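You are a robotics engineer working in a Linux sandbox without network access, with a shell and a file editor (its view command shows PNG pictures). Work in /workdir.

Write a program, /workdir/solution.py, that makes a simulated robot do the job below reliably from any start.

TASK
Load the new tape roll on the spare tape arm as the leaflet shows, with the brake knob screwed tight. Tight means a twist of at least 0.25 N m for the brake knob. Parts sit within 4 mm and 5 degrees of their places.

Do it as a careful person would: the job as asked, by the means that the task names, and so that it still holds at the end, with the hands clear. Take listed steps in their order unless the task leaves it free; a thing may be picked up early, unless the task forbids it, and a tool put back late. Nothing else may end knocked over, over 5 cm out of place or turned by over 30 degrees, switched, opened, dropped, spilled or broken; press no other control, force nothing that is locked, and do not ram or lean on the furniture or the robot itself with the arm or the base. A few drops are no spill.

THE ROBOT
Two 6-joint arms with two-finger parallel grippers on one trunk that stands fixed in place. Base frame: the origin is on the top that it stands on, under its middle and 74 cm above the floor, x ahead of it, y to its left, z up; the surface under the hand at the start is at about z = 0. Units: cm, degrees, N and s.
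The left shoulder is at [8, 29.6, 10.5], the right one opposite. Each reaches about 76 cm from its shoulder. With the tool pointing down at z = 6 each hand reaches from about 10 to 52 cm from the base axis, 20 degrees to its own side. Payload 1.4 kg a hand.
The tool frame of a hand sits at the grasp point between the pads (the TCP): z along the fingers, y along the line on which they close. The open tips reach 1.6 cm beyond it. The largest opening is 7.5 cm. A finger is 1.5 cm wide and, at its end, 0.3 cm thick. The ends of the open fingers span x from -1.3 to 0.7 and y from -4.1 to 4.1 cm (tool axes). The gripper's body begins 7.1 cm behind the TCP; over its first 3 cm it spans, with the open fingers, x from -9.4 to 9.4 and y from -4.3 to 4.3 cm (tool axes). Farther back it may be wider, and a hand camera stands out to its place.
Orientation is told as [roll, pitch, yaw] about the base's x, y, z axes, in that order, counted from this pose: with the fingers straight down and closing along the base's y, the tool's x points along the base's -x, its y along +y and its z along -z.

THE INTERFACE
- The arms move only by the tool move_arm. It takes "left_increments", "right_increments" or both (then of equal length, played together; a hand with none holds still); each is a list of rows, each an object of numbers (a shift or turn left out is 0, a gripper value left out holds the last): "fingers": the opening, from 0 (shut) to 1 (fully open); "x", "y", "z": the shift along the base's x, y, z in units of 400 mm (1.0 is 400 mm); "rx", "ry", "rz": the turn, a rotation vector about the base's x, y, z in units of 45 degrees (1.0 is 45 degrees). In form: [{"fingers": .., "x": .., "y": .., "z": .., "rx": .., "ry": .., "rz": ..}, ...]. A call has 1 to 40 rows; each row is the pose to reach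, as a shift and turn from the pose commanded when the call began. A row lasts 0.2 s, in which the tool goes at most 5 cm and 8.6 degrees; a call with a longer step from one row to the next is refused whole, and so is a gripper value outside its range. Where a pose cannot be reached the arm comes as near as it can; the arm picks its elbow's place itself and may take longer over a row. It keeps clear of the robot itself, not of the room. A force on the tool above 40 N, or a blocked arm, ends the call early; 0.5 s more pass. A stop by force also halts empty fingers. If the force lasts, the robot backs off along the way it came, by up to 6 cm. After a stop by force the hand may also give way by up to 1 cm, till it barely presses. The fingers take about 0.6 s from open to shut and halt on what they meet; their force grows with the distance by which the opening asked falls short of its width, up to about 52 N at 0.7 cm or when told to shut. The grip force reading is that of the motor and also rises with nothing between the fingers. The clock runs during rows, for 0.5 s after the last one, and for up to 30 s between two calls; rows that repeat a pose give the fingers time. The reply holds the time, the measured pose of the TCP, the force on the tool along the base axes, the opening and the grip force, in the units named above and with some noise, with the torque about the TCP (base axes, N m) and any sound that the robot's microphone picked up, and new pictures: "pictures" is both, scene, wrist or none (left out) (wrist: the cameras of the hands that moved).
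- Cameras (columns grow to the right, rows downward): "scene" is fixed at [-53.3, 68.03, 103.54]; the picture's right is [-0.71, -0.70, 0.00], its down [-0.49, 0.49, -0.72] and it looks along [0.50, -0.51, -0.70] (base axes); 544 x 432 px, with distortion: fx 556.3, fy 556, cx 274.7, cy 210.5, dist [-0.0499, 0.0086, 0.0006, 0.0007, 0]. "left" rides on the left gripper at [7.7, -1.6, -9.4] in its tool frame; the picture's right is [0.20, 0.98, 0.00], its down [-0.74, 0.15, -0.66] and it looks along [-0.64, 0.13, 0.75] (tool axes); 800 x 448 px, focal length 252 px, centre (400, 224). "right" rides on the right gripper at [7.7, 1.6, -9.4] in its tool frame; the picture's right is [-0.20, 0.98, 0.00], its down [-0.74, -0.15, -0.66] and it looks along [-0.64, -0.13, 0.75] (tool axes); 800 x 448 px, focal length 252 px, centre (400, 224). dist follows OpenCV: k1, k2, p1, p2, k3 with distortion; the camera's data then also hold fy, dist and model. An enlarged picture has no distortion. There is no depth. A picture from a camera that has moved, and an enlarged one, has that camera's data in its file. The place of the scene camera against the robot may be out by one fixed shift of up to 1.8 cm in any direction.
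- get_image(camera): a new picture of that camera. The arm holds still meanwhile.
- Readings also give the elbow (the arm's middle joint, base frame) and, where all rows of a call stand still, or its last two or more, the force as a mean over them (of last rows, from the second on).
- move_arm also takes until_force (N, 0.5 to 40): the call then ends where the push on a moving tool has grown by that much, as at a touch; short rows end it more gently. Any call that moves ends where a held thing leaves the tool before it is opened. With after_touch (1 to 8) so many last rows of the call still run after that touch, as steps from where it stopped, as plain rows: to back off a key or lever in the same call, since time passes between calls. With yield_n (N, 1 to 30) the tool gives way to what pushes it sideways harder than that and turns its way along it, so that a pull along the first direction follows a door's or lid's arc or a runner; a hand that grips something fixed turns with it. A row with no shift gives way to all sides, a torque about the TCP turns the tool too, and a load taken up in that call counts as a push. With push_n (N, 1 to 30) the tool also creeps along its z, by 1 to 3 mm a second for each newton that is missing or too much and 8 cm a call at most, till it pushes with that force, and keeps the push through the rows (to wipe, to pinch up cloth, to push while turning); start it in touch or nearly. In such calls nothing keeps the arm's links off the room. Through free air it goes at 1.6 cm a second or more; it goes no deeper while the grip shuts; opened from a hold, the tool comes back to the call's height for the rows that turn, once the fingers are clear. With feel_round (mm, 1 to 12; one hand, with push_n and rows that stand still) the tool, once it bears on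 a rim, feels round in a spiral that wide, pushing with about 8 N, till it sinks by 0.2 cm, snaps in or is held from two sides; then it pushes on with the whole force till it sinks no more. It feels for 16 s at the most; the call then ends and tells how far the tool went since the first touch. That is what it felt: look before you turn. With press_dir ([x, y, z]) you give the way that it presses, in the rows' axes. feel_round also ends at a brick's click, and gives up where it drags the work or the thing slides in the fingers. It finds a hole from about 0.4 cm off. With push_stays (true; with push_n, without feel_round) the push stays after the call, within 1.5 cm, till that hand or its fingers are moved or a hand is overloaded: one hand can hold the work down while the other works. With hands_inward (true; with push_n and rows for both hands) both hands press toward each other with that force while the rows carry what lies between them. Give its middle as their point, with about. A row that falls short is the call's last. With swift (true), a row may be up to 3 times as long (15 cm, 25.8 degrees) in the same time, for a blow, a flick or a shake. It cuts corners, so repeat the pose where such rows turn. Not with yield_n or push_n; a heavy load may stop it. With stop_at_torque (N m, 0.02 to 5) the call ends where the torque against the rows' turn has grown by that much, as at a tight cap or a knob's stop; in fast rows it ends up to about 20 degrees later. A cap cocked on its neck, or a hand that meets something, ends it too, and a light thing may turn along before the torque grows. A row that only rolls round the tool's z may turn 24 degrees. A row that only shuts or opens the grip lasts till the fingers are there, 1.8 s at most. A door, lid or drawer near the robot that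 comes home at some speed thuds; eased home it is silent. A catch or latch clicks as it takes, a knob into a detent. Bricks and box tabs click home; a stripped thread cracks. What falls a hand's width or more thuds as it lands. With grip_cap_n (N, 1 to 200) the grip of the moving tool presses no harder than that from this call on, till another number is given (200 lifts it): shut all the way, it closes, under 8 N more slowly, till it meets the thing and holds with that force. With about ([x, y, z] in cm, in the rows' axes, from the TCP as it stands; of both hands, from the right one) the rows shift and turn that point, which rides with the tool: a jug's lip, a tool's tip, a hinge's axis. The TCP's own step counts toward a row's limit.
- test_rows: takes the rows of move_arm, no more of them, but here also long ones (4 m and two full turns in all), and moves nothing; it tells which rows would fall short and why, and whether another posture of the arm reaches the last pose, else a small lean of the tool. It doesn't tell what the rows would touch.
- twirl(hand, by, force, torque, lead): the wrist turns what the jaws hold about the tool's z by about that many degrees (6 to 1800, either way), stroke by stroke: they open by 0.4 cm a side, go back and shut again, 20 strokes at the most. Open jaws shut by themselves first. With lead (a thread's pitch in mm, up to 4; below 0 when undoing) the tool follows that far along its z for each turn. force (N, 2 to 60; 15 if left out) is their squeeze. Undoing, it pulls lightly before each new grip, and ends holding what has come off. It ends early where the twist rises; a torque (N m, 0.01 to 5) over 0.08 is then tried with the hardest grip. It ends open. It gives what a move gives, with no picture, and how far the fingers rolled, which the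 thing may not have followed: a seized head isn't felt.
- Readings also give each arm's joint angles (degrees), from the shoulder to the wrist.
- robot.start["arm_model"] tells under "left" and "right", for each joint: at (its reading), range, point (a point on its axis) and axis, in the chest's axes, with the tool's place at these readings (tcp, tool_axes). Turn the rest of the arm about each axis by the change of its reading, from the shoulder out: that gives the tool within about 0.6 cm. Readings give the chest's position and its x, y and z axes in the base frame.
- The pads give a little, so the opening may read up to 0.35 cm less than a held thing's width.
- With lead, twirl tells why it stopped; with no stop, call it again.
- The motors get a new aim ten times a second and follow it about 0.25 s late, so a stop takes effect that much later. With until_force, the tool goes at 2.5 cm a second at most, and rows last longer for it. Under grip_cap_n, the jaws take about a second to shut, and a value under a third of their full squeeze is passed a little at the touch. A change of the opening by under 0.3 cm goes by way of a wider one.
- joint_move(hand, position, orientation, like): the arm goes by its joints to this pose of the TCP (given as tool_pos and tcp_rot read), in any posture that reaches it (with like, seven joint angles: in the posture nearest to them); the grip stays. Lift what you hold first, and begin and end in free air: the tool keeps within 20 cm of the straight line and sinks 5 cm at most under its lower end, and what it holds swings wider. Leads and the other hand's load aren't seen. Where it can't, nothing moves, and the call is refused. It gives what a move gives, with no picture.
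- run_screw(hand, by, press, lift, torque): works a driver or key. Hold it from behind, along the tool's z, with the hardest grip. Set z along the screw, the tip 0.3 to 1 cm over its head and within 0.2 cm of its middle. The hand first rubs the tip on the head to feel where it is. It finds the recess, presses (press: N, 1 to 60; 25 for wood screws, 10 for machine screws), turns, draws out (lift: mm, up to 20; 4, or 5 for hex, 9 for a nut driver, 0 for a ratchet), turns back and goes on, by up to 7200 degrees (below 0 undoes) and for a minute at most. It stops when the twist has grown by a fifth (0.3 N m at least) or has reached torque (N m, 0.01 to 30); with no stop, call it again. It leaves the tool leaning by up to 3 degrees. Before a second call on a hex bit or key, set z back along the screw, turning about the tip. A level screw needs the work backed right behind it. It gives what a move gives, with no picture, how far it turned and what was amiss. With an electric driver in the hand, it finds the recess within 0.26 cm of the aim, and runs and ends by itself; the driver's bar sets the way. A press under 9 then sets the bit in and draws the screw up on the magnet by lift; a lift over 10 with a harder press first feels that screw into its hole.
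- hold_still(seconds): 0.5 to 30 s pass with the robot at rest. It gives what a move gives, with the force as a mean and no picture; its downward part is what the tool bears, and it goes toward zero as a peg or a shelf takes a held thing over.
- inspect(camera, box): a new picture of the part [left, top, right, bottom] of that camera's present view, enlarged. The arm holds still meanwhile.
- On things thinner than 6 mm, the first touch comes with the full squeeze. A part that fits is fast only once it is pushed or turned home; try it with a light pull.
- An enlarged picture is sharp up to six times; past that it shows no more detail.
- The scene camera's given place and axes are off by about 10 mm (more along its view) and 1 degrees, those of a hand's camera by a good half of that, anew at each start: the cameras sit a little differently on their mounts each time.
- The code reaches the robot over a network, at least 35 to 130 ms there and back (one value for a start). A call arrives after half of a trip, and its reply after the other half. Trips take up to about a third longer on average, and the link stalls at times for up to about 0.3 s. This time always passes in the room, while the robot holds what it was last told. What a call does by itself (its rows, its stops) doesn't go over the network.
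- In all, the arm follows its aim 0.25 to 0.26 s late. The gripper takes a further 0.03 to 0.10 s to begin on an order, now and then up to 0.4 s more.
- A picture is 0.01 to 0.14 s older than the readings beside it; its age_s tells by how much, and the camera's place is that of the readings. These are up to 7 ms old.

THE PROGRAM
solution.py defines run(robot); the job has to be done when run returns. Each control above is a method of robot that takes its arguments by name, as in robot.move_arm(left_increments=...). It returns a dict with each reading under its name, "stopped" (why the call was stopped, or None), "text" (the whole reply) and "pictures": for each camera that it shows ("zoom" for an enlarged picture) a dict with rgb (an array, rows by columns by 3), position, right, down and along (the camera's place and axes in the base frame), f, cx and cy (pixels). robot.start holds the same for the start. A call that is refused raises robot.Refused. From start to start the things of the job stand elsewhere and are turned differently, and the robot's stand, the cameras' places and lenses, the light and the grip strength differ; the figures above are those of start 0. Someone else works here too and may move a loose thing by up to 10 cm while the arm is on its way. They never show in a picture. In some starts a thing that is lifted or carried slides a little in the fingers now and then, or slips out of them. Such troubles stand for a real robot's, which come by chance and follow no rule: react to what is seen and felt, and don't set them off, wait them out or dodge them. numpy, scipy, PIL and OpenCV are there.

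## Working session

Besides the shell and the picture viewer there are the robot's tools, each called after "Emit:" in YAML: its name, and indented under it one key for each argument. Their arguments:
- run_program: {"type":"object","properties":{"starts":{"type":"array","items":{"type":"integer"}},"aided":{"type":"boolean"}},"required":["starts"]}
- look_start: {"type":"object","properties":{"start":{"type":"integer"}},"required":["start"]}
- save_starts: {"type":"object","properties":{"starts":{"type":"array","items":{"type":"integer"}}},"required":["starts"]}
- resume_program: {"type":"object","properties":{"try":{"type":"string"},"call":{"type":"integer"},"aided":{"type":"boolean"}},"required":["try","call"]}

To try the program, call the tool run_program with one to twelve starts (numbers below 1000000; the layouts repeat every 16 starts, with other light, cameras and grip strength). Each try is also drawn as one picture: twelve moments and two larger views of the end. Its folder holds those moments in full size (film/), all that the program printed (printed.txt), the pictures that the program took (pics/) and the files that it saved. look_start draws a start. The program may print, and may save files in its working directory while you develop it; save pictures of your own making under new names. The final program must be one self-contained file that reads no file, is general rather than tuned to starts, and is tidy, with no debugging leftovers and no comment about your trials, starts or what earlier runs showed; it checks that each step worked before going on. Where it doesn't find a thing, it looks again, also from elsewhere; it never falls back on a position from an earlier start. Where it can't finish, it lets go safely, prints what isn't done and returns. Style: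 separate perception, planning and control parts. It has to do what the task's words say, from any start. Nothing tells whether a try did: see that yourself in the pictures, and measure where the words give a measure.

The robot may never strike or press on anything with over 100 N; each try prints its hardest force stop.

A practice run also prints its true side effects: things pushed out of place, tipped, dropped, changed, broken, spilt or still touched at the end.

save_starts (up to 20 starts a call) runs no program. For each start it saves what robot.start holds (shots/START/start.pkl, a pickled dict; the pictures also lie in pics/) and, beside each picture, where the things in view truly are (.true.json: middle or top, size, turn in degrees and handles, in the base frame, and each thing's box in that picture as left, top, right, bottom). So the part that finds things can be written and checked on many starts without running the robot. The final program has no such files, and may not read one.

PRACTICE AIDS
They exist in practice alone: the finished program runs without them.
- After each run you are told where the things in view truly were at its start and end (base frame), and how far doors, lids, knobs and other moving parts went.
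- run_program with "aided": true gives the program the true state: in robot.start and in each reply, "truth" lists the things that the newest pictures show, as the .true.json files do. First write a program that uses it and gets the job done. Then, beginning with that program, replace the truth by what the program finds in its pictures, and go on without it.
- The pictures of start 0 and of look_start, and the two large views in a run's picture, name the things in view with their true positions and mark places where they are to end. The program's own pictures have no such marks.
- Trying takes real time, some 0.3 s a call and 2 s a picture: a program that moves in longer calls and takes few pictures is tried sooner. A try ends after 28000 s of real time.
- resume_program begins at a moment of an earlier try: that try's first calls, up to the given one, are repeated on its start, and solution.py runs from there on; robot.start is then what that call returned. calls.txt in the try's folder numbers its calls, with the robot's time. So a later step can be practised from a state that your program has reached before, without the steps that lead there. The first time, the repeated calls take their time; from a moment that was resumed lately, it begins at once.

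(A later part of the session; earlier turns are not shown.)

```bash
cd /workdir && sed -n 341,700p src/c_perception.py
```

```text
    return steps[best + 1] + np.clip(0.25 * (before - after) / (before - 2 * here + after - 1e-9), -0.25, 0.25), strength


@dataclass
class Match:
    twist: np.ndarray
    information: np.ndarray
    pull: np.ndarray
    count: int          # edge points that should show
    quality: float      # the share of them that do


def match_outline(world, view, key, pose, prior):
    """Fit a body to a view, starting from `pose` against the camera; None if too little of it shows."""
    outline = Outline(world, view, key, pose)
    if len(outline) < 20:
        return None
    twist = search_outline(view, outline, pose, prior)
    for reaches in ((4, 3), (2.5, 2, 2)):
        outline = Outline(world, view, key, pose @ nudge(twist))
        if len(outline) < 20:
            return None
        tolerance = 0.45 + 0.015 * view.focal / np.median(carry(pose, outline.points)[:, 2])
        for reach in reaches:
            pixels, flow = view.flow(pose @ nudge(twist), outline.points)
            rates = np.einsum("pa,pak->pk", outline.normals, flow)
            offsets, strength = find_edges(view, outline, pixels, reach * tolerance)
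            offsets += rates @ twist
            for _ in range(3):
                miss = (offsets - rates @ twist) / tolerance
                weight = (strength > 0.25) / (1 + miss ** 2) / tolerance ** 2 * min(1, 80 / len(outline))
                information = rates.T @ (rates * weight[:, None])
                pull = rates.T @ (weight * offsets)
                twist = prior @ np.linalg.solve(np.eye(6) + information @ prior, pull)
    return Match(twist, information, pull, len(outline), np.mean((strength > 0.25) * np.exp(-miss ** 2 / 4)))


def model_noise(pose):
    """How far a fitted pose is off for reasons that more edge points cannot cure."""
    sight = inverse(pose)[:3, 3]
    noise = np.diag(np.r_[[0.015] * 3, [0.15 * DEG] * 3] ** 2)
    noise[:3, :3] += 0.004 ** 2 * np.outer(sight, sight)
    return noise


def track(world, view, key, any_turn=False):
    """Refine a body from a view.  Gives the quality of the fit; 0: it is not there; None: the view cannot tell."""
    pose = inverse(world.pose(view.camera)) @ world.pose(key)
    noise = model_noise(pose)
    turns = [0.0]
    if any_turn and THINGS[key].period:
        turns = wrap(np.arange(0, THINGS[key].period - 1e-6, 12 * DEG), THINGS[key].period)
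        world.loosen(key, (0, 0, 0, 0, 0, 6 * DEG))
    prior = world.uncertainty(key, view.camera) + noise
    matches = []
    for turn in turns:
        back = adjoint(spin(-turn))
        match = match_outline(world, view, key, pose @ spin(turn), back @ prior @ back.T)
        if match:
            matches.append((match.quality, turn, match))
    if not matches:
        return None
    quality, turn, match = max(matches, key=lambda m: m[0])
    if quality < (THINGS[key].least_match if key in THINGS else 0.6):
        return 0.0
    if turn:
        world.turn(key, turn)
    world.absorb(key, view.camera, match.information, match.pull, model_noise(pose @ spin(turn)))
    return quality


def hue_maps(rgb):
    """For each hue of the job's things, how much each pixel has it (0 to 1)."""
    def above(x, low, high):
        return np.clip((x - low) / (high - low), 0, 1)

    red, green, blue = np.moveaxis(np.log(cv2.GaussianBlur(rgb, (0, 0), 0.7) + 10), 2, 0)
    redness, yellowness = red - green, green - blue
    return {"red": above(redness, 0.7, 1.0),
            "orange": above(yellowness, 0.6, 0.9) * above(redness, 0.1, 0.25),
            "brown": (above(redness, 0.25, 0.4) * above(redness, 1.1, 0.85) * above(yellowness, 0.85, 0.6)
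                      * above(yellowness, 0.05, 0.2)),
            "black": above(green, 4.3, 4.0) * above(redness, 0.45, 0.25),
            "dark": above(green, 4.6, 4.25) * above(redness, 0.45, 0.25),
            "brass": above(red - blue, 0.45, 0.7)}


def free_pixels(world, view):
    """The part of a picture that the robot itself does not cover."""
    grid = view.grid(6)
    solids, sure, _ = trace(world, view, grid.reshape(-1, 2) + 3.0)
    free = sure & np.array([getattr(solid, "colour", None) != FINGER_GREY for solid in solids])
    free = cv2.erode(free.reshape(grid.shape[:2]).astype(np.uint8), np.ones((3, 3)))
    return cv2.resize(free, tuple(view.size.tolist()), interpolation=cv2.INTER_NEAREST).astype(np.float32)


CELL, WORK_AREA = 0.25, np.array([(-8.0, -82.0), (68.0, 82.0)])


def from_above(world, view, image, height):
    """An image laid on the level plane at `height`, as a map of the work area (x along columns)."""
    plane = inverse(world.pose(view.camera)) @ np.array(
        [[CELL, 0, WORK_AREA[0, 0]], [0, CELL, WORK_AREA[0, 1]], [0, 0, height], [0, 0, 1]])
    lens = np.array([[view.focal, 0, view.centre[0] - 0.5], [0, view.focal, view.centre[1] - 0.5], [0, 0, 1]])
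    columns, rows = np.diff(WORK_AREA, axis=0)[0].astype(int) * round(1 / CELL)
    laid = cv2.warpPerspective(image, lens @ plane[:3], (columns, rows), flags=cv2.INTER_LINEAR | cv2.WARP_INVERSE_MAP)
    depth = plane[2, 0] * np.arange(columns) + plane[2, 1] * np.arange(rows)[:, None] + plane[2, 2]
    return laid * (depth > 3).astype(np.float32).reshape(depth.shape + (1,) * (laid.ndim - 2))


def table_tint(world, view):
    """The gains that give the table its usual colour in this view; None if too little of it shows."""
    front = np.s_[int(30 / CELL):int(134 / CELL), int(18 / CELL):int(50 / CELL)]
    free = from_above(world, view, free_pixels(world, view), 0)[front] > 0.99
    if free.sum() * CELL ** 2 < 400:
        return None
    return TABLE / np.median(from_above(world, view, view.rgb, 0)[front][free], axis=0)


def ring_mean(image, valid, radii):
    """For each cell of a map, the mean of the valid cells in a ring round it, and the share that is valid."""
    n = int(radii[1] / CELL)
    r = np.hypot(*np.ogrid[-n:n + 1, -n:n + 1]) * CELL
    kernel = ((r >= radii[0]) & (r <= radii[1])).astype(np.float32)
    total, weight = (cv2.filter2D(layer, -1, kernel / kernel.sum(), borderType=cv2.BORDER_CONSTANT)
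                     for layer in (image * valid, valid))
    return total / np.maximum(weight, 1e-3), weight


def peaks_of(score, least):
    """(score, place, cell) for the peaks of a map, highest first."""
    cells = zip(*np.nonzero((score == maximum_filter(score, int(6 / CELL))) & (score > least)))
    return sorted(((score[cell], WORK_AREA[0] + CELL * np.flip(cell), cell) for cell in cells), key=lambda p: -p[0])


def sightings(world, view, names):
    """Where a view shows what may be the named things, standing on the table: (score, name, pixel)."""
    hues, free = hue_maps(view.rgb), free_pixels(world, view)
    camera = world.pose(view.camera)
    found = []
    for name in names:
        hue, height, body, halo = THINGS[name].patch
        valid = from_above(world, view, free, height)

        def share(hue, radii):
            mean, weight = ring_mean(from_above(world, view, hues[hue], height), valid, radii)
            return np.where(weight > 0.6, mean, np.nan)

        score = share(hue, body) - share(hue, halo)
        if name == "knob":
            score *= np.clip(share("brass", (0.3, 0.8)) * 3, 0, 1)
        for peak, (x, y), _ in peaks_of(np.nan_to_num(score), 0.4):
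            if length((x, y) - camera[:2, 3]) < 2.5 * (camera[2, 3] - height):
                found.append((peak, name, view.project(carry(inverse(camera), [(x, y, height)]))[0]))
    return found


def pin(world, view, name, pixel):
    """Update with the pixel at which a thing's patch was sighted, if it fits what is known."""
    pose = inverse(world.pose(view.camera)) @ world.pose(name)
    patch = np.array([(0, 0, THINGS[name].patch[1])])
    (expected,), (flow,) = view.flow(pose, patch)
    blur = 0.6 * view.focal / length(pose[:3, 3])
    miss = pixel - expected
    spread = flow @ world.uncertainty(name, view.camera) @ flow.T + blur ** 2 * np.eye(2)
    if pose[2, 3] > 3 and miss @ np.linalg.solve(spread, miss) < 16:
        world.absorb(name, view.camera, flow.T @ flow / blur ** 2, flow.T @ miss / blur ** 2, np.zeros((6, 6)))


def locate(world, views, names):
    """Find things on the table afresh.  A sighting counts once the thing's outline fits there."""
    seen = []
    for view in views:
        world.read(view.reply)
        seen += [(*sighting, view) for sighting in sightings(world, view, names)]
    seen.sort(key=lambda sighting: -sighting[0])
    for name in names:
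        world.lose(name)
        own = [(pixel, view) for _, what, pixel, view in seen if what == name]
        for pixel, view in own[:6]:
            world.read(view.reply)
            before = world.save()
            camera = world.pose(view.camera)
            ray = camera[:3, :3] @ view.rays(pixel[None])[0]
            x, y, _ = camera[:3, 3] + ray * (THINGS[name].patch[1] - camera[2, 3]) / ray[2]
            world.put(name, None, shift(x, y), (10, 10, 0.01, 0.1 * DEG, 0.1 * DEG, 0))
            pin(world, view, name, pixel)
            if not any(length((world.pose(other) - world.pose(name))[:2, 3]) < THINGS[other].radius
                       for other in world.on(None) if other != name) and track(world, view, name, any_turn=True):
                break
            world.restore(before)
        for pixel, view in own * (name in world.parent):
            world.read(view.reply)
            pin(world, view, name, pixel)
    world.read(views[-1].reply)
    return [name for name in names if name not in world.parent]


def calibrate(world, views):
    """Fit the arms to views of the whole table, starting from what the sightings gave."""
    for share in (0.5, 0.25):
        world.doubt_calibration(share)
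        for name in world.parent:
            world.forget(name, (2 * share, 2 * share, 0.01, 0.1 * DEG, 0.1 * DEG, 3 * DEG * (THINGS[name].period > 0)))
        for view in views:
            world.read(view.reply)
            for key in (view.hand, *world.parent):
                track(world, view, key)
            view.slopes.clear()


# Parts that have fallen may lie anywhere and any way up.  Their hue gives a place, then a rough pose.

HUE_OF = {BLACK: "dark", RED: "red", ORANGE: "orange", BRASS: "brass"}
LOOK_ALIKE = {"dark": (BLACK, SLATE, FINGER_GREY), "red": (RED,), "orange": (ORANGE,), "brass": ()}


def hue_votes(world, view, name, pixels):
    """For each solid of a part, votes of some pixels (-1 to 1) on whether it shows there.

    Where the robot is in the way or a known thing has that hue, the vote is 0.  Also gives the depth of what is known.
    """
    hues = hue_maps(view.rgb)
    known, sure, depth = trace(world, view, pixels + 0.5)
    votes = {}
    for colour in {solid.colour for solid in THINGS[name].solids} & set(HUE_OF):
        explained = np.array([getattr(solid, "colour", None) in LOOK_ALIKE[HUE_OF[colour]] for solid in known])
        votes[colour] = (2 * hues[HUE_OF[colour]][pixels[:, 1], pixels[:, 0]] - 1) * (sure & ~explained)
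    return np.array([votes.get(solid.colour, 0.0 * sure) for solid in THINGS[name].solids]), depth


def likely_places(world, views, name):
    """Points at which wide views agree on a blob of a part's hue and size, the likeliest first."""
    thing, levels = THINGS[name], np.arange(1.5, 13, 2.5)
    main = next(k for k, solid in enumerate(thing.solids) if solid.colour in HUE_OF)
    maps = 0
    for view in views:
        world.read(view.reply)
        grid = view.grid(2)
        votes = hue_votes(world, view, name, grid.reshape(-1, 2))[0][main].reshape(grid.shape[:2])
        votes = cv2.resize(votes.astype(np.float32), tuple(view.size.tolist()))
        layers = np.dstack([np.maximum(votes, 0), np.abs(votes)])
        maps = maps + np.array([from_above(world, view, layers, height) for height in levels])
    scores = []
    for ayes, cast in maps.transpose(0, 3, 1, 2):
        (body, witnesses), (halo, _) = (ring_mean(ayes / np.maximum(cast, 1e-3), cast, thing.size * np.array(radii))
                                        for radii in ((0, 0.75), (1.2, 1.6)))
        scores.append((body - halo) * np.clip(witnesses - 1, 0, 1))
    heights = levels[np.argmax(scores, axis=0)]
    return [np.r_[place, heights[cell]] for _, place, cell in peaks_of(np.max(scores, axis=0), 0.2)]


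def likely_poses(world, views, name, place):
    """The poses near a place that explain the hues in close views best: one for each way up."""
    thing, random = THINGS[name], np.random.default_rng(0)
    samples = []
    for view in views:
        world.read(view.reply)
        camera, pixels = world.pose(view.camera), view.grid(4).reshape(-1, 2)
        rays = view.rays(pixels + 0.5) @ camera[:3, :3].T
        near = np.flatnonzero(length(np.cross(place - camera[:3, 3], unit(rays))) < thing.size + 2)
        near = random.permutation(near)[:4000 // len(views)]
        if len(near):
            votes, depth = hue_votes(world, view, name, pixels[near])
            samples.append((np.tile(camera[:3, 3], (len(near), 1)), rays[near], votes.T, depth))
    eyes, rays, votes, depth = (np.concatenate(column) for column in zip(*samples))
    foot = shift(z=-thing.height / 2)

    def misfit(middle):
        local = inverse(middle @ foot)
        origins, directions = carry(local, eyes), rays @ local[:3, :3].T
        reach = np.array([solid.hit(origins, directions) for solid in thing.solids])
        return -votes[np.arange(len(votes)), reach.argmin(0)][reach.min(0) < depth + 0.5].sum()

    def improve(middle, step):
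        simplex = np.vstack([np.zeros(6), step * np.diag([1, 1, 1, 0.3, 0.3, 0.3])])
        best = minimize(lambda twist: misfit(middle @ nudge(twist)), np.zeros(6), method="Nelder-Mead",
                        options=dict(initial_simplex=simplex, maxfev=160))
        return middle @ nudge(best.x)

    anyhow = [frame(place, axes) for axes in Rotation.random(150, random_state=0).as_matrix()]
    upright = [shift(*place[:2], thing.height / 2) @ spin(turn) for turn in np.radians(range(0, 120, 20))]
    starts = sorted(anyhow, key=misfit)[:6] + [min(upright, key=misfit)]
    best = improve(min((improve(start, 1.0) for start in starts), key=misfit), 0.5)
    flips = [improve(best @ frame((0, 0, z), turned((np.pi, 0, 0))), 0.5) for z in (0, 0.4 - thing.height)]
    return [middle @ foot for middle in (best, min(flips, key=misfit))]


def support_gap(world, name):
    """How far a loose part floats above what lies under it, or is sunk into the table."""
    points = carry(world.pose(name), THINGS[name].skeleton)
    gaps = [solid.distance(carry(inverse(world.pose(other)), points)).min()
            for other in world.parent if other != name for solid in THINGS[other].solids]
    return abs(min([points[:, 2].min(), *gaps]))


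def locate_fallen(world, views, name, place):
    """Find a part near a place, any way up.  It counts as found if its outline fits most of the close views."""
    fits = []
    for pose in likely_poses(world, views, name, place):
        before = world.save()
        for doubt in (0.6, 0.3):
            world.put(name, None, pose, doubt * ANY_WAY)
            qualities = []
            for view in views:
                world.read(view.reply)
                qualities.append(track(world, view, name))
                view.slopes.clear()
            pose = world.pose(name)
        qualities = [quality for quality in qualities if quality is not None]
        if np.count_nonzero(qualities) >= max(2, len(qualities) / 2):
            fits.append((np.mean(qualities) - 0.3 * max(support_gap(world, name) - 0.3, 0), pose))
        world.restore(before)
    if fits:
        come_to_rest(world, name, max(fits, key=lambda fit: fit[0])[1])


def come_to_rest(world, name, pose):
    """Enter a part at a pose: on the spindle, standing on the table, or lying anyhow."""
    if name == "roll" and lean(pose) > 90 * DEG:        # its two sides are alike
        pose = pose @ frame((0, 0, THINGS[name].height), turned((np.pi, 0, 0)))
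    world.put(name, None, pose, 0.3 * ANY_WAY)
    if length((pose - world.pose("arm"))[:2, 3]) < 1.2 and lean(pose) < 12 * DEG:
        world.hand_over(name, "arm", 0.2 * ANY_WAY)
    elif lean(pose) < 4 * DEG and pose[2, 3] < 0.6:
        world.put(name, None, shift(*pose[:2, 3]) @ spin(heading(pose)), 0.4 * ON_TABLE)
```

```bash
cd /workdir && cat src/d_planning.py
```

```text
# ======================================================================================
# Planning: grips, places to look from, and ways that keep clear
# ======================================================================================

SURVEY = np.radians([(turn, -5, 68, 83, 52, 112) for turn in (50, 20, -15, -50)])
SURVEY_AGAIN = np.radians([(turn, -25, 95, 80, 90, 0) for turn in (85, 55, 25, -5, -35, -65)])
WATCH = np.radians((-30, -5, 68, 83, 52, 112))
HOVER = SPINDLE_TIP + 1.6       # height of a part's underside as it comes over the spindle
FRONT = 37.0                    # beyond this the leaflet may stand, leaning back
STEP = 7.5 * DEG                # between the grips that are tried at the spindle
SPINDLE_TURNS, TABLE_TURNS = STEP * np.arange(-8, 9), 2 * STEP * np.arange(-7, 8)
START_STEPS = 5                 # steps by which the knob is started on its thread
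LIMIT_MARGIN = 3 * DEG
JOINT_COST = np.array([1.0, 1.0, 0.8, 0.6, 0.5, 0.3])

OBSTACLES = {name: [Tube(thing.radius, 0, thing.height)] for name, thing in THINGS.items()}
OBSTACLES["hub"] = [Tube(4.8, 0, 0.3), Tube(3.8, 0, 4.7), Tube(1.3, 0, 6.6)]
OBSTACLES["disc"] = THINGS["disc"].solids
OBSTACLES["arm"] = [box((-2.8, 20), (-3, 3), (0, 3.4)), box((7, 17), (-5.5, 5.5), (0, 2.5)), Tube(0.6, 0, SPINDLE_TIP)]


def load_balls(name):
    """Balls that fill a carried part, in its own frame."""
    layers = {"hub": ((4.0, 0.8, 0.85, 16), (2.0, 0.8, 0.85, 8), (0, 0.8, 0.85, 1), (2.0, 3.0, 1.9, 6)),
              "roll": ((6.0, 2.3, 2.4, 16), (7.1, 1.0, 1.1, 24), (4.8, 1.0, 1.1, 16)),
              "disc": ((4.4, 0.8, 0.85, 16), (2.4, 0.8, 0.85, 9), (0, 1.0, 1.05, 1)),
              "knob": ((1.2, 1.15, 1.2, 6), (0, 1.15, 1.2, 1))}[name]
    return np.vstack([np.c_[ring(r, z, count), np.full(count, size)] for r, z, size, count in layers])


def tallest(world):
    """The height of the tallest part that is not mounted or held; it may be pushed anywhere."""
    return max((THINGS[name].height for name in ORDER if world.parent.get(name) is None), default=0)


def loaded_balls(world, hand, postures, gap=None):
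    """Balls that fill an arm and what it holds, for some postures."""
    centres, radii = world.balls(hand, postures, gap)
    for name in world.on(hand):
        load = load_balls(name)
        centres = np.concatenate([centres, carry(world.arm(hand, postures)[0] @ world.value[name], load[:, :3])], -2)
        radii = np.r_[radii, load[:, 3]]
    return centres, radii


def outreach(world, hand, postures):
    """For each posture, how far forward a board that leans back must stand to be clear of the arm and its load."""
    centres, radii = loaded_balls(world, hand, postures)
    x, z = centres[..., 0] + radii, centres[..., 2]
    return np.where(z - radii < 28, x - 0.5 * z, 0).max(-1)


def clearance(world, hand, postures, gap=None, skip=(), others=None, floor=0.0):
    """For each posture, how far the arm and its load stay from everything else.

    Things named in `skip` don't count.  `others` are the postures of the other arm to keep clear of.
    The fingers and the load keep above the height `floor`, if one is given.
    """
    centres, radii = loaded_balls(world, hand, postures, gap)
    upper_arm, moving, beyond_wrist = slice(6), slice(2, None), slice(len(LINKS), None)

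    def apart(these, other_centres, other_radii):
        gaps = length(centres[..., these, None, :] - other_centres[..., None, :, :]) - other_radii
        return (gaps - radii[these, None]).min((-1, -2))

    heights = centres[..., 2] - radii
    room = [heights[..., 2:BULKY_BALLS].min(-1) if floor is None else heights[..., moving].min(-1) - floor,
            apart(moving, MAST_BALLS[:, :3], MAST_BALLS[:, 3]),
            apart(beyond_wrist, centres[..., upper_arm, :], radii[upper_arm])]
    for q in [None] if others is None else others:
        room.append(apart(moving, *world.balls(other_hand(hand), q)) - 1.0)
    for name, parent in world.parent.items():
        if parent != hand and name not in skip:
            local = carry(inverse(world.pose(name)), centres[..., moving, :])
            room += [(solid.distance(local) - radii[moving]).min(-1) for solid in OBSTACLES[name]]
    return np.min(room, axis=0)


def find_way(world, hand, goal, margin=2.5):
    """Postures from where the arm is to `goal`, joined by joint moves that keep clear."""
    start = world.q[hand]
    ends = np.array([start, goal])
    floor = tallest(world)
    end_room, end_places = clearance(world, hand, ends, floor=floor), world.arm(hand, ends)[0][:, :3, 3]
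    end_fronts = outreach(world, hand, ends)

    def clear(postures):
        away = length(world.arm(hand, postures)[0][:, None, :3, 3] - end_places)
        needed = np.minimum((end_room - 0.3 + 0.12 * away).min(1), margin)
        front = np.maximum((end_fronts + 0.5 - 0.12 * away).max(1), FRONT)
        return (clearance(world, hand, postures, floor=floor) > needed) & (outreach(world, hand, postures) < front)

    def passable(a, b):
        return clear(np.linspace(a, b, int(np.abs(b - a).max() / (1.5 * DEG)) + 3)).all()

    if passable(start, goal):
        return [goal]
    random = np.random.default_rng(1)
    limits = world.chain[hand].limits + (LIMIT_MARGIN, -LIMIT_MARGIN)
    for spread in (0.6, 1.0, 2.0):
        share = np.clip(random.uniform(-0.4, 1.4, (300, 1)), 0, 1)
        nodes = start + share * (goal - start) + spread * random.normal(size=(300, 6)) * np.radians([8, 16, 14, 12, 6, 6])
        nodes = np.clip(nodes, *limits.T)
        nodes = np.vstack([ends, nodes[clear(nodes)][:120]])
        cost = length((nodes[:, None] - nodes) * JOINT_COST) + 0.05
        checked = np.zeros(cost.shape, bool)
        for _ in range(400):
            before = shortest_path(cost, indices=0, return_predecessors=True)[1]
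            if before[1] < 0:
                break
            route = [1]
            while route[0] != 0:
                route.insert(0, before[route[0]])
            for a, b in zip(route, route[1:]):
                if not checked[a, b] and not passable(nodes[a], nodes[b]):
                    cost[a, b] = cost[b, a] = np.inf
                    break
                checked[a, b] = checked[b, a] = True
            else:
                return list(nodes[route[1:]])
    raise Setback(f"no clear way for the {hand} arm")


def on_spindle(world, height):
    return world.pose("arm") @ shift(z=height)


def off_axis(world, pose):
    """How far a pose is from the spindle's axis."""
    return length((pose - world.pose("arm"))[:2, 3])


@dataclass
class Grip:
    """How a hand holds a part: pointing toward `azimuth`, and leaning by `tilt` against the part's axis."""
    name: str
    hand: str
    tilt: float
    side: int = 1       # where the fingers take the part by its wall: on which side
    azimuth: float = 0.0
    reference: np.ndarray = field(default_factory=frame)    # the frame in which the azimuth counts

    def hold(self):
        tilt = round(self.tilt / DEG)
        return min(THINGS[self.name].holds, key=lambda hold: abs(tilt - np.clip(tilt, *hold.tilts)))

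    def opening(self):
        return min(THINGS[self.name].grip_width + self.hold().play, FULL_GAP)

    def pose(self, place):
        """The tool's pose when the part has the pose `place`, whose turn does not count."""
        hold = self.hold()
        axes = turned((0, 0, self.azimuth)) @ turned((0, -self.tilt, 0)) @ np.diag([-1.0, 1, -1])
        tool = shift(z=hold.height) @ frame(axes=axes) @ shift(0, self.side * hold.offset, hold.beyond - FINGERTIP)
        return unspun(place, self.reference) @ tool

    def approach(self, world, place):
        """The pose, above whatever stands about, from which the fingers go straight in."""
        tool = self.pose(place)
        tip = (tool @ shift(z=FINGERTIP))[2, 3]
        rise = max(THINGS[self.name].span(place)[1], tallest(world)) + 2.8 - tip
        if off_axis(world, place) < 3 and lean(place) < 12 * DEG:
            return shift(z=max(rise, SPINDLE_TIP + 1.5 - tip)) @ tool
        return tool @ shift(z=-min(rise / max(-tool[2, 2], 0.1), 12))

    def way_in(self, world, place):
        return [self.pose(place), *between(self.pose(place), self.approach(world, place), 3)]

    def lifted(self, world, place):
        """The pose to which a part is lifted from `place`."""
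        thing = THINGS[self.name]
        if place[2, 3] < 0.3 and lean(place) < 2 * DEG:
            return shift(z=2) @ self.approach(world, place)
        clear = HOVER if off_axis(world, place) < thing.radius + 3 else tallest(world) + 2
        return shift(z=max(clear - thing.span(place)[0], 4)) @ self.pose(place)


def carrying_pose(world, grip, place):
    """The tool's pose that puts the part, as it truly sits in the fingers, at `place`."""
    held = world.value[grip.name]
    return unspun(place, grip.pose(place) @ held) @ inverse(held)


def bearing(world, hand, place):
    """The direction from an arm's foot to a place."""
    dx, dy, _ = place[:3, 3] - world.arm(hand)[1][0]
    return np.arctan2(dy, dx)


def posture_for(world, hand, poses, place):
    """Postures for tool poses near `place`, in the arm's usual bend, and their margins."""
    inward = world.chain[hand].axes[0, 2]
    return world.posture(hand, poses, np.r_[inward * bearing(world, hand, place), np.radians([15, 85, 60, 90, 0])])


def rate_grips(world, grips, place, poses_of, skip):
    """The costs of some grips of one style, each of which must pass `poses_of(grip)` (infinite: not possible)."""
    hand, opening = grips[0].hand, grips[0].opening()
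    poses = np.array([poses_of(grip) for grip in grips])
    q, margin = posture_for(world, hand, poses, place)
    margin = margin.min(1)
    corners = [(x, side * (opening / 2 + 0.3), z) for z, *edges in FINGER[:, :3] for x in edges for side in (1, -1)]
    able = (margin > LIMIT_MARGIN) & (carry(poses, corners)[..., 2].min((1, 2)) > 0.2)
    costs = np.full(len(grips), np.inf)
    if able.any():
        q = q[able]
        room = clearance(world, hand, q, opening, skip, [WATCH], floor=None).min(1)
        cost = (2 * np.maximum(1 - margin[able] / (12 * DEG), 0) + 3 * np.maximum(1 - room / 3, 0)
                + np.maximum(45 * DEG - q[..., 2].min(1), 0)
                + np.maximum(outreach(world, hand, q).max(1) - FRONT, 0) / 3)
        costs[able] = np.where(room > 0.8, cost, np.inf)
    return costs


def rate_fan(world, style, place, turns, poses_of, skip):
    """The grips of one style, turned by `turns` from the bearing, and their costs."""
    ahead = bearing(world, style.hand, place)
    grips = [replace(style, azimuth=ahead + turn) for turn in turns]
    return grips, rate_grips(world, grips, place, poses_of, skip) + np.abs(turns) / (60 * DEG)


def table_grip(world, style, place):
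    """The best grip of a style for taking or leaving a part at a place on the table: (cost, grip)."""
    grips, costs = rate_fan(world, style, place, TABLE_TURNS, lambda grip: grip.way_in(world, place), [style.name])
    return costs.min(), grips[costs.argmin()]


def spindle_grips(world, style, heights):
    """The grips of a style that can hold a part on the spindle at all of `heights`, and their costs."""
    places = [on_spindle(world, height) for height in heights]
    grips, costs = rate_fan(world, style, places[0], SPINDLE_TURNS, lambda grip: list(map(grip.pose, places)),
                            [*world.on("arm"), style.name, "arm"])
    if style.name == "roll":        # the finger in its core has to go down between two ribs of the hub
        finger = np.array([grip.azimuth for grip in grips]) + style.side * 82 * DEG
        from_gap = np.abs(wrap(finger - heading(world.pose("hub")) - 60 * DEG, 120 * DEG))
        costs += np.where(from_gap < 22 * DEG, from_gap / (20 * DEG), np.inf)
    return grips, costs


def spindle_grip(world, style):
    """The best grip of a style for lowering a part onto the spindle: (cost, grip)."""
    grips, costs = spindle_grips(world, style, (HOVER + 1.5 * (style.name == "roll"), THINGS[style.name].seat - 0.5))
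    if style.name == "knob":        # it has to be turned onto the thread before the fingers let go
        costs += np.r_[[np.inf] * START_STEPS, costs[:-START_STEPS]] / 2
    return costs.min(), grips[costs.argmin()]


def grip_styles(name, tilts=range(5, 50, 5)):
    """(cost, style) for the ways of holding a part at some tilts."""
    styles = (Grip(name, hand, tilt * DEG, side) for hand, tilt, side in product(HANDS, tilts, (1, -1)))
    return [(abs(style.tilt / DEG - 20) / 15, style) for style in styles if style.side == 1 or style.hold().offset]


def mishap_cost(grip, failed):
    """What makes a grip less welcome after others like it have failed."""
    return sum((other.name, other.hand, other.side) == (grip.name, grip.hand, grip.side)
               and abs(other.tilt - grip.tilt) < 7 * DEG for other in failed)


def cheapest(plans):
    """The rest of the (cost, ...) tuple with the least cost; None if none is possible."""
    cost, *plan = min(plans, key=lambda plan: plan[0], default=(np.inf,))
    return plan if np.isfinite(cost) else None


def mounting_styles(world, name):
    """(cost, grip at the spindle) for every style in which a part can be mounted."""
    rated = [(cost, *spindle_grip(world, style)) for cost, style in grip_styles(name)]
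    return [(cost + more, grip) for cost, more, grip in rated if np.isfinite(more)]


def plan_transfer(world, name, failed):
    """The grips with which one hand can take a part and mount it; None if no hand can."""
    plans = []
    for cost, at_spindle in mounting_styles(world, name):
        on_table = world.parent[name] is None
        more, at_start = table_grip(world, at_spindle, world.pose(name)) if on_table else (0, at_spindle)
        plans.append((cost + more + mishap_cost(at_start, failed), at_start, at_spindle))
    return cheapest(plans)


def rescue_grips(world, name):
    """(cost, grip) for the ways of taking a part that lies anyhow; the cheap ones can set it most nearly upright."""
    place, holds = world.pose(name), THINGS[name].holds
    level = place @ spin(np.arctan2(place[2, 1], place[2, 0]))      # its y axis is level
    tilts = sorted({tilt for hold in holds for tilt in range(hold.tilts[0], hold.tilts[1] + 1, 5)})
    rated = []
    for cost, style in grip_styles(name, tilts):
        grips = [replace(style, azimuth=azimuth, reference=level) for azimuth in np.radians(range(0, 360, 15))]
        _, askew, steep = np.array([grip.pose(place)[2, :3] for grip in grips]).T
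        usable = np.flatnonzero((steep < -0.5) & ((np.abs(askew) < 0.3) | (style.hold() is holds[0])))
        grips = [grips[k] for k in usable]
        if grips:
            costs = rate_grips(world, grips, place,
                               lambda grip: [*grip.way_in(world, place), grip.lifted(world, place)], [name])
            rated += zip(cost + costs + 3 * np.abs(askew[usable]), grips)
    return rated


def plan_rescue(world, name, failed):
    """The grip with which to take a part that is astray, on the spindle or elsewhere; None if there is none."""
    rated = (mounting_styles if world.parent[name] == "arm" else rescue_grips)(world, name)
    plan = cheapest((cost + mishap_cost(grip, failed), grip) for cost, grip in rated)
    return plan and plan[0]


def mounted_before(name):
    """The places that the parts before `name` will have, for `World.supposing`."""
    return {earlier: ("arm", shift(z=THINGS[earlier].seat)) for earlier in ORDER[:ORDER.index(name)]}


def in_the_way(world, name):
    """The later parts that could no longer be lifted once `name` is on the spindle."""
    return [later for later in ORDER[ORDER.index(name) + 1:] if later in world.on(None)
            and off_axis(world, world.pose(later)) < THINGS[name].radius + THINGS[later].radius + 2.5]


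def free_spots(world, name):
    """Places on the table with room all round for a part, nearest first."""
    radius = THINGS[name].radius
    spots = np.array([(x, y, 1.0) for x in np.arange(14, FRONT - radius - 2, 3) for y in np.arange(-45, 46, 3)])
    room = [length(spots[:, :2] - world.pose("arm")[:2, 3]) - THINGS["roll"].radius - 2,
            *(length(spots[:, :2] - world.arm(hand)[1][0, :2]) - 9 for hand in HANDS)]
    for other in ["arm", *world.on(None)]:
        if other != name:
            room += [solid.distance(carry(inverse(world.pose(other)), spots)) for solid in OBSTACLES[other]]
    spots = spots[np.min(room, axis=0) > radius + 4.5]
    return [shift(x, y) for x, y, _ in spots[np.argsort(length(spots - world.pose(name)[:3, 3]))]]


def plan_relay(world, name, failed):
    """Two grips and a spot: moving a part there lets one hand mount it when its turn has come."""
    takes = [(cost, *table_grip(world, style, world.pose(name))) for cost, style in grip_styles(name)]
    takes = [(cost + more + mishap_cost(grip, failed), grip) for cost, more, grip in takes if np.isfinite(more)]
    takes.sort(key=lambda take: take[0])
    later = {earlier: place for earlier, place in mounted_before(name).items() if world.parent.get(earlier) != "arm"}
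    with world.supposing(**later):
        styles = sorted(mounting_styles(world, name), key=lambda style: style[0])[:4]
    for limit in (1.5, np.inf):
        for spot in free_spots(world, name)[:80]:
            with world.supposing(**later, **{name: (None, spot)}):
                if min((table_grip(world, style, spot)[0] for _, style in styles), default=np.inf) >= limit:
                    continue
            for _, at_table in takes[:6]:
                cost, at_spot = table_grip(world, at_table, spot)
                if cost < 2 * limit:
                    return at_table, at_spot, spot
    raise Setback(f"no hand can bring the {THINGS[name].title} within reach")


def resting_pose(grip, spot, slant):
    """The pose of a part that touches the table at a spot while it leans by `slant` about the closing line."""
    pose = spot @ frame(axes=turned(slant * grip.pose(spot)[:3, 1]))
    return shift(z=-THINGS[grip.name].span(pose)[0]) @ pose


def plan_set_down(world, name):
    """A grip and a pose on the table in which a held part can be left as nearly upright as the hand allows."""
    held = world.value[name]
    style = Grip(name, world.parent[name], np.arctan2(-held[0, 2], -held[2, 2]), 1 if held[1, 3] < 0 else -1)
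    spots = free_spots(world, name)[:120:3]
    slants = dict.fromkeys(style.tilt - np.clip(style.tilt, -most, most) for most in np.radians(range(65, 20, -4)))
    for slant, spot in product(slants, spots):
        def poses_of(grip):
            place = resting_pose(grip, spot, slant)
            return [*(carrying_pose(world, grip, shift(z=z) @ place) for z in (0, tallest(world) + 3)),
                    grip.approach(world, place)]

        grips, costs = rate_fan(world, style, spot, TABLE_TURNS, poses_of, [name])
        if costs.min() < 5:
            return grips[costs.argmin()], resting_pose(grips[costs.argmin()], spot, slant)
    raise Setback(f"no free place for the {THINGS[name].title}")


def plan_strokes(world):
    """The grip in the middle of the widest easy arc for turning the knob, and how far that reaches to each side."""
    plans = []
    for cost, style in grip_styles("knob"):
        grips, low = spindle_grips(world, style, (THREAD_START + 0.5, THINGS["knob"].seat - 0.5))
        _, high = spindle_grips(world, style, (HOVER,))
        plans += [(cost + high[k] + low[k - n:k + n + 1].max() - n, grips[k], n * STEP)
                  for n in range(3, 9) for k in range(n, len(grips) - n)]
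    if not cheapest(plans):
        raise Setback("no hand can turn the knob")
    return cheapest(plans)


def viewpoint(world, hand, points, elevation, others=None, across=None):
    """A posture from which a hand's camera has `points` in clear sight, from about `elevation`.

    It keeps clear of the other arm at `others`, and looks across the level direction `across`.
    """
    random = np.random.default_rng(2)
    q = random.uniform(*np.radians([(-70, -70, 40, -20, 45, -110), (110, 45, 140, 84, 135, 110)]), (30000, 6))
    mount = world.value[hand, "mount"]
    tool = world.arm(hand, q)[0]
    eyes = (tool @ mount)[:, :3, 3]
    sight = np.mean(points, 0) - eyes
    rise = np.arcsin(-unit(sight)[:, 2])
    cost = (np.abs(rise - elevation) / (12 * DEG) + np.abs(length(sight) - 22) / 6
            + length((q - world.q[hand]) * JOINT_COST) / 1.5)
    if across is not None:
        cost += 3 * np.abs(unit(sight[:, :2]) @ unit(across[:2]))
    in_tool = np.einsum("npi,nij->npj", points - tool[:, None, :3, 3], tool[:, :3, :3])
    seen = carry(inverse(mount), in_tool)
    framed = np.flatnonzero((np.abs(seen[..., :2]) < seen[..., 2:] * (1.35, 0.8)).all((1, 2)))
    framed = framed[np.argsort(cost[framed])][:4000]
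    rays = (in_tool[framed] - mount[:3, 3]).reshape(-1, 3)
    hidden = np.isfinite(HAND_SHADE.hit(mount[:3, 3], rays)).reshape(len(framed), -1).any(1)
    best = framed[~hidden][:700]
    for other in [None] if others is None else others:
        centres, radii = (column[:BULKY_BALLS] for column in world.balls(other_hand(hand), other))
        lines = points - eyes[best, None]
        share = np.clip(np.einsum("npi,nbi->npb", lines, centres - eyes[best, None]) / (lines ** 2).sum(-1)[..., None], 0, 1)
        miss = length(eyes[best, None, None] + share[..., None] * lines[:, :, None] - centres)
        cost[best] += 5 * (miss < radii).any(2).mean(1)
    best = best[(clearance(world, hand, q[best], others=others, floor=tallest(world)) > 3.5)
                & (outreach(world, hand, q[best]) < FRONT)]
    if not len(best):
        raise Setback(f"no place for the {hand} camera to look from")
    return q[best[cost[best].argmin()]]
```

```bash
cd /workdir && cat src/e_control.py src/f_looking.py
```

```text
# ======================================================================================
# Control: moving the arms and taking pictures
# ======================================================================================

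DITHER = np.radians([0.6, 1.0, -1.0, 1.0, 0.8, 0.7])


class Stopped(Setback):
    """The robot ended a move early."""


class Arm:
    """Drives one arm through postures (as its motors read them) and keeps track of its command."""

    def __init__(self, rig, hand):
        self.rig, self.world, self.hand = rig, rig.world, hand
        self.chain = self.world.chain[hand]
        self.aim = self.world.q[hand].copy()    # the posture it is told to have
        self.sag = np.zeros(6)                  # what a load adds to that
        self.opening = FULL_GAP

    def load(self):
        return next(iter(self.world.on(self.hand)), None)

    def pose(self):
        """Where the tool truly is."""
        return self.world.pose(self.hand)

    def resting(self):
        """The posture it would come to if its joints had no friction."""
        return self.aim + self.sag

    def aimed_pose(self):
        return self.world.arm(self.hand, self.resting())[0]

    def postures(self, poses):
        q, margin = self.world.posture(self.hand, np.asarray(poses), self.resting())
        if np.min(margin) < 0:
            raise Setback(f"the {self.hand} arm cannot reach there")
        return q

    def play(self, postures, **options):
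        """One row for each posture."""
        for first in range(0, len(postures), 40):
            aims = np.asarray(postures[first:first + 40]) - self.sag
            start, poses = self.chain.forward(self.aim)[0], self.chain.forward(aims)[0]
            steps = np.c_[(poses - start)[:, :3, 3] / 40, turn_of(poses[:, :3, :3] @ start[:3, :3].T) / (45 * DEG)]
            rows = [dict(zip(("x", "y", "z", "rx", "ry", "rz"), step), fingers=self.opening / FULL_GAP)
                    for step in steps.tolist()]
            reply = self.rig.call("move_arm", **{self.hand + "_increments": rows}, **options)
            cut_short = reply["stopped"] or "out of reach" in reply["text"]
            self.aim = self.world.q[self.hand].copy() if cut_short else aims[-1]
            self.rig.check_loads()
            if cut_short:
                raise Stopped(f"the {self.hand} arm stopped: {reply['stopped'] or 'out of reach'}")

    def glide(self, postures, pace=3.5, **options):
        """Through the postures by joint moves, at `pace` cm a row at most, easing in and out."""
        corners = [self.resting(), *postures]
        dense = np.vstack([corners[0], *(np.linspace(a, b, 31)[1:] for a, b in zip(corners, corners[1:]))])
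        poses = self.chain.forward(dense)[0]
        swing = length(turn_of(poses[1:, :3, :3] @ np.swapaxes(poses[:-1, :3, :3], 1, 2)))
        way = np.maximum(length(np.diff(poses[:, :3, 3], axis=0)), swing / (1.9 * DEG))
        rows = np.r_[0, np.cumsum(way / pace + 1e-9)]
        speed = np.minimum(np.arange(1, int(rows[-1]) + 4), 3.0)
        progress = np.cumsum(np.minimum(speed, speed[::-1]) if len(speed) > 5 else np.ones(len(speed)))
        self.play(np.array([np.interp(progress / progress[-1] * rows[-1], rows, column) for column in dense.T]).T,
                  **options)

    def travel(self, goal):
        if np.abs(goal - self.resting()).max() > 3 * DEG:
            self.glide(find_way(self.world, self.hand, goal), 2.5 if self.load() else 4.0)

    def travel_to(self, pose, place):
        q, margin = posture_for(self.world, self.hand, pose, place)
        if margin < 0:
            raise Setback(f"the {self.hand} arm cannot reach there")
        self.glide(find_way(self.world, self.hand, q), 2.5 if self.load() else 4.0)

    def slide(self, pose, pace=1.0):
        """Take the tool straight to a true pose."""
        self.glide(self.postures(between(self.aimed_pose(), pose, 6)), pace)

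    def withdraw(self, pose):
        """Take the tool straight toward a true pose, as far as the arm reaches."""
        q, margin = self.world.posture(self.hand, between(self.aimed_pose(), pose, 12), self.resting())
        reachable = q[np.minimum.accumulate(margin) > 0]
        if len(reachable):
            self.glide(reachable, 1.0)

    def settle(self, strength=1.6):
        """Shake the friction out of the joints with a fading dither, and learn where the arm rests."""
        fade = strength * np.r_[np.linspace(1, 0, 9) * (-1) ** np.arange(9), 0]
        self.play(self.resting() + fade[:, None] * DITHER)
        if self.load():
            self.sag = self.world.q[self.hand] - self.aim
        else:
            self.aim, self.sag = self.world.q[self.hand].copy(), np.zeros(6)

    def relax(self):
        """Aim at where the arm is, so that it neither bears nor presses."""
        self.sag = np.zeros(6)
        self.glide([self.world.q[self.hand]])

    def set_fingers(self, opening):
        self.opening = opening
        self.play([self.resting()] * 5)

    def grips(self, name):
        return abs(self.world.gap[self.hand] - THINGS[name].grip_width) < 0.6


class Rig:
    """The robot, with every reply passed on to the filter."""

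    def __init__(self, robot):
        self.robot, self.reply = robot, robot.start
        self.world = World(robot.start)
        self.arms = {hand: Arm(self, hand) for hand in HANDS}
        self.tints = {hand: [] for hand in HANDS}
        self.misses = Counter()     # how many views in a row did not show a loose part where it should be

    def call(self, control, **arguments):
        try:
            self.reply = getattr(self.robot, control)(**arguments)
        except self.robot.Refused as refusal:
            raise Setback(f"{control} was refused: {refusal}") from refusal
        self.world.read(self.reply)
        return self.reply

    def check_loads(self):
        for arm in self.arms.values():
            name = arm.load()
            if name and self.world.gap[arm.hand] < THINGS[name].grip_width - 1.2:
                self.world.lose(name)
                arm.sag = np.zeros(6)
                raise Setback(f"the {THINGS[name].title} slipped out of the fingers")

    def tint(self, hand):
        return np.median(self.tints[hand], axis=0) if self.tints[hand] else 1.0

    def wide_view(self, hand, learn_tint=False):
        picture = self.robot.get_image(camera=hand)["pictures"][hand]
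        tint = table_tint(self.world, View(hand, picture, self.reply)) if learn_tint else None
        if tint is not None:
            self.tints[hand].append(tint)
        return View(hand, picture, self.reply, self.tint(hand))

    def close_view(self, hand, points):
        """An enlarged picture of some points; None if the camera does not face them."""
        whole = View(hand, self.robot.start["pictures"][hand], self.reply)
        seen = carry(inverse(self.world.pose(whole.camera)), points)
        pixels = whole.project(seen[seen[:, 2] > 3])
        if not whole.inside(pixels).any():
            return None
        low, high = np.clip([pixels.min(0), pixels.max(0)], 0, whole.size)
        half = whole.size / 2 * np.clip(((high - low + 12) / whole.size).max(), 1 / 6, 1)
        middle = np.clip((low + high) / 2, half, whole.size - half)
        reply = self.robot.inspect(camera=hand, box=np.r_[middle - half, middle + half].round().astype(int).tolist())
        return View(hand, reply["pictures"]["zoom"], self.reply, self.tint(hand))


# ======================================================================================
# The job: looking
# ======================================================================================

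def extent(world, name, margin=0.6):
    """Points that enclose a thing (of the tape arm: its spindle and what lies round its foot)."""
    thing = THINGS[name]
    if name == "arm":
        local = np.vstack([ring(4.0 + margin, 0, 8), ring(margin, SPINDLE_TIP + margin, 4)])
    else:
        local = np.vstack([ring(thing.radius + margin, z, 12) for z in (-margin, thing.height + margin)])
    return carry(world.pose(name), local)


def study(rig, hand, names, any_turn=False):
    """Enlarge some things in a hand's camera and refine them; tells for each what `track` found."""
    view = rig.close_view(hand, np.vstack([extent(rig.world, name) for name in names]))
    return [view and track(rig.world, view, name, any_turn) for name in names]


def study_load(rig, arm, observer=None):
    """Measure how a part sits in the fingers, where it may have slid since the last look."""
    world, name = rig.world, arm.load()
    pads = inverse(world.value[name]) @ shift(z=FINGERTIP / 2)
    for allowance in (1, 4):
        world.loosen(name, allowance * SLIDE, pads)
        if any([study(rig, hand, [name], any_turn=allowance > 1)[0] for hand in (arm.hand, observer) if hand]):
            return
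    arm.set_fingers(0)
    raise Setback(f"the {THINGS[name].title} does not show in the fingers")


def glance(rig, hand, learn_tint=False):
    """Check what is known against a wide view, and find anew what has been moved on the table."""
    world, view = rig.world, rig.wide_view(hand, learn_tint)
    track(world, view, hand)
    for name, quality in [(name, track(world, view, name)) for name in world.parent]:
        if quality:
            rig.misses[name] = 0
        elif quality == 0 and name in world.on(None):
            before = world.save()
            if not world.stands(name) or locate(world, [view], [name]):
                world.restore(before)
                rig.misses[name] += 1
    view.slopes.clear()
    return view


def leave_start(rig):
    for arm in rig.arms.values():
        arm.slide(shift(-6, 0, 8) @ arm.aimed_pose() @ nudge(np.r_[0, 0, 0, 0, -15 * DEG, 0]), 2.0)
    for arm in rig.arms.values():
        arm.glide([np.radians((-10, -25, 85, 80, 90, 0))], 4.0)


def tour(rig, postures):
    """Take each arm through some postures; yields its hand at each of them."""
    for hand, arm in rig.arms.items():
        for posture in postures:
            arm.travel(posture)
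            yield hand
        arm.travel(WATCH)


def survey(rig):
    """Look over the whole table from above, find the things and calibrate both arms on them."""
    world = rig.world
    views = [glance(rig, hand, learn_tint=True) for hand in tour(rig, SURVEY)]
    locate(world, views, ("roll", "disc", "arm", "hub", "knob"))
    calibrate(world, views)
    world.read(rig.reply)


def examine(rig, name, places, postures):
    """Look closely, from many sides, at places where a part may lie."""
    reach = (THINGS[name].size + 2) * np.vstack([np.eye(3), -np.eye(3)])
    close_views = [[rig.close_view(hand, place + reach) for place in places] for hand in tour(rig, postures)]
    for place, views in zip(places, zip(*close_views)):
        if name not in rig.world.parent and any(views):
            locate_fallen(rig.world, [view for view in views if view], name, place)


def search(rig, name):
    """Look for a lost thing all over the table; if it does not show, again from elsewhere."""
    world, views = rig.world, []
    world.lose(name)
    rig.misses[name] = 0
    for postures in (SURVEY, SURVEY_AGAIN):
        views += [glance(rig, hand) for hand in tour(rig, postures)]
        if name == "arm":
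            locate(world, views, [name])
        elif places := likely_places(world, views, name)[:3]:
            world.read(rig.reply)
            examine(rig, name, places, postures)
        world.read(rig.reply)
        if name in world.parent:
            return


def watch_spindle(rig, hand, radius, heights, others=None, across=None):
    """Bring a hand's camera to where it sees a stretch of the spindle from the side."""
    points = carry(rig.world.pose("arm"), np.vstack([ring(radius, z, 6) for z in heights]))
    rig.arms[hand].travel(viewpoint(rig.world, hand, points, 22 * DEG, others, across))
    glance(rig, hand)


def study_spindle(rig, hand):
    """Refine a camera against the tape arm and what is on it already."""
    return any(study(rig, hand, ["arm", *rig.world.on("arm")]))


def measure_seat(rig, name, hands):
    """Measure a part that was let go on the spindle."""
    world = rig.world
    for allowance in (1, 3):
        world.loosen(name, allowance * np.r_[0.15, 0.15, 0.4, 2 * DEG, 2 * DEG, 0])
        if any([study(rig, hand, [name], any_turn=True)[0] for hand in hands]):
            return
    world.lose(name)
    raise Setback(f"the {THINGS[name].title} does not show on the spindle")


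def sits_at(world, name, height):
    """Whether a part is on the spindle, upright, and no higher than `height`."""
    if world.parent.get(name) != "arm":
        return False
    pose = world.value[name]
    return length(pose[:2, 3]) < 0.35 and pose[2, 3] < height + 0.3 and lean(pose) < 3.5 * DEG
```

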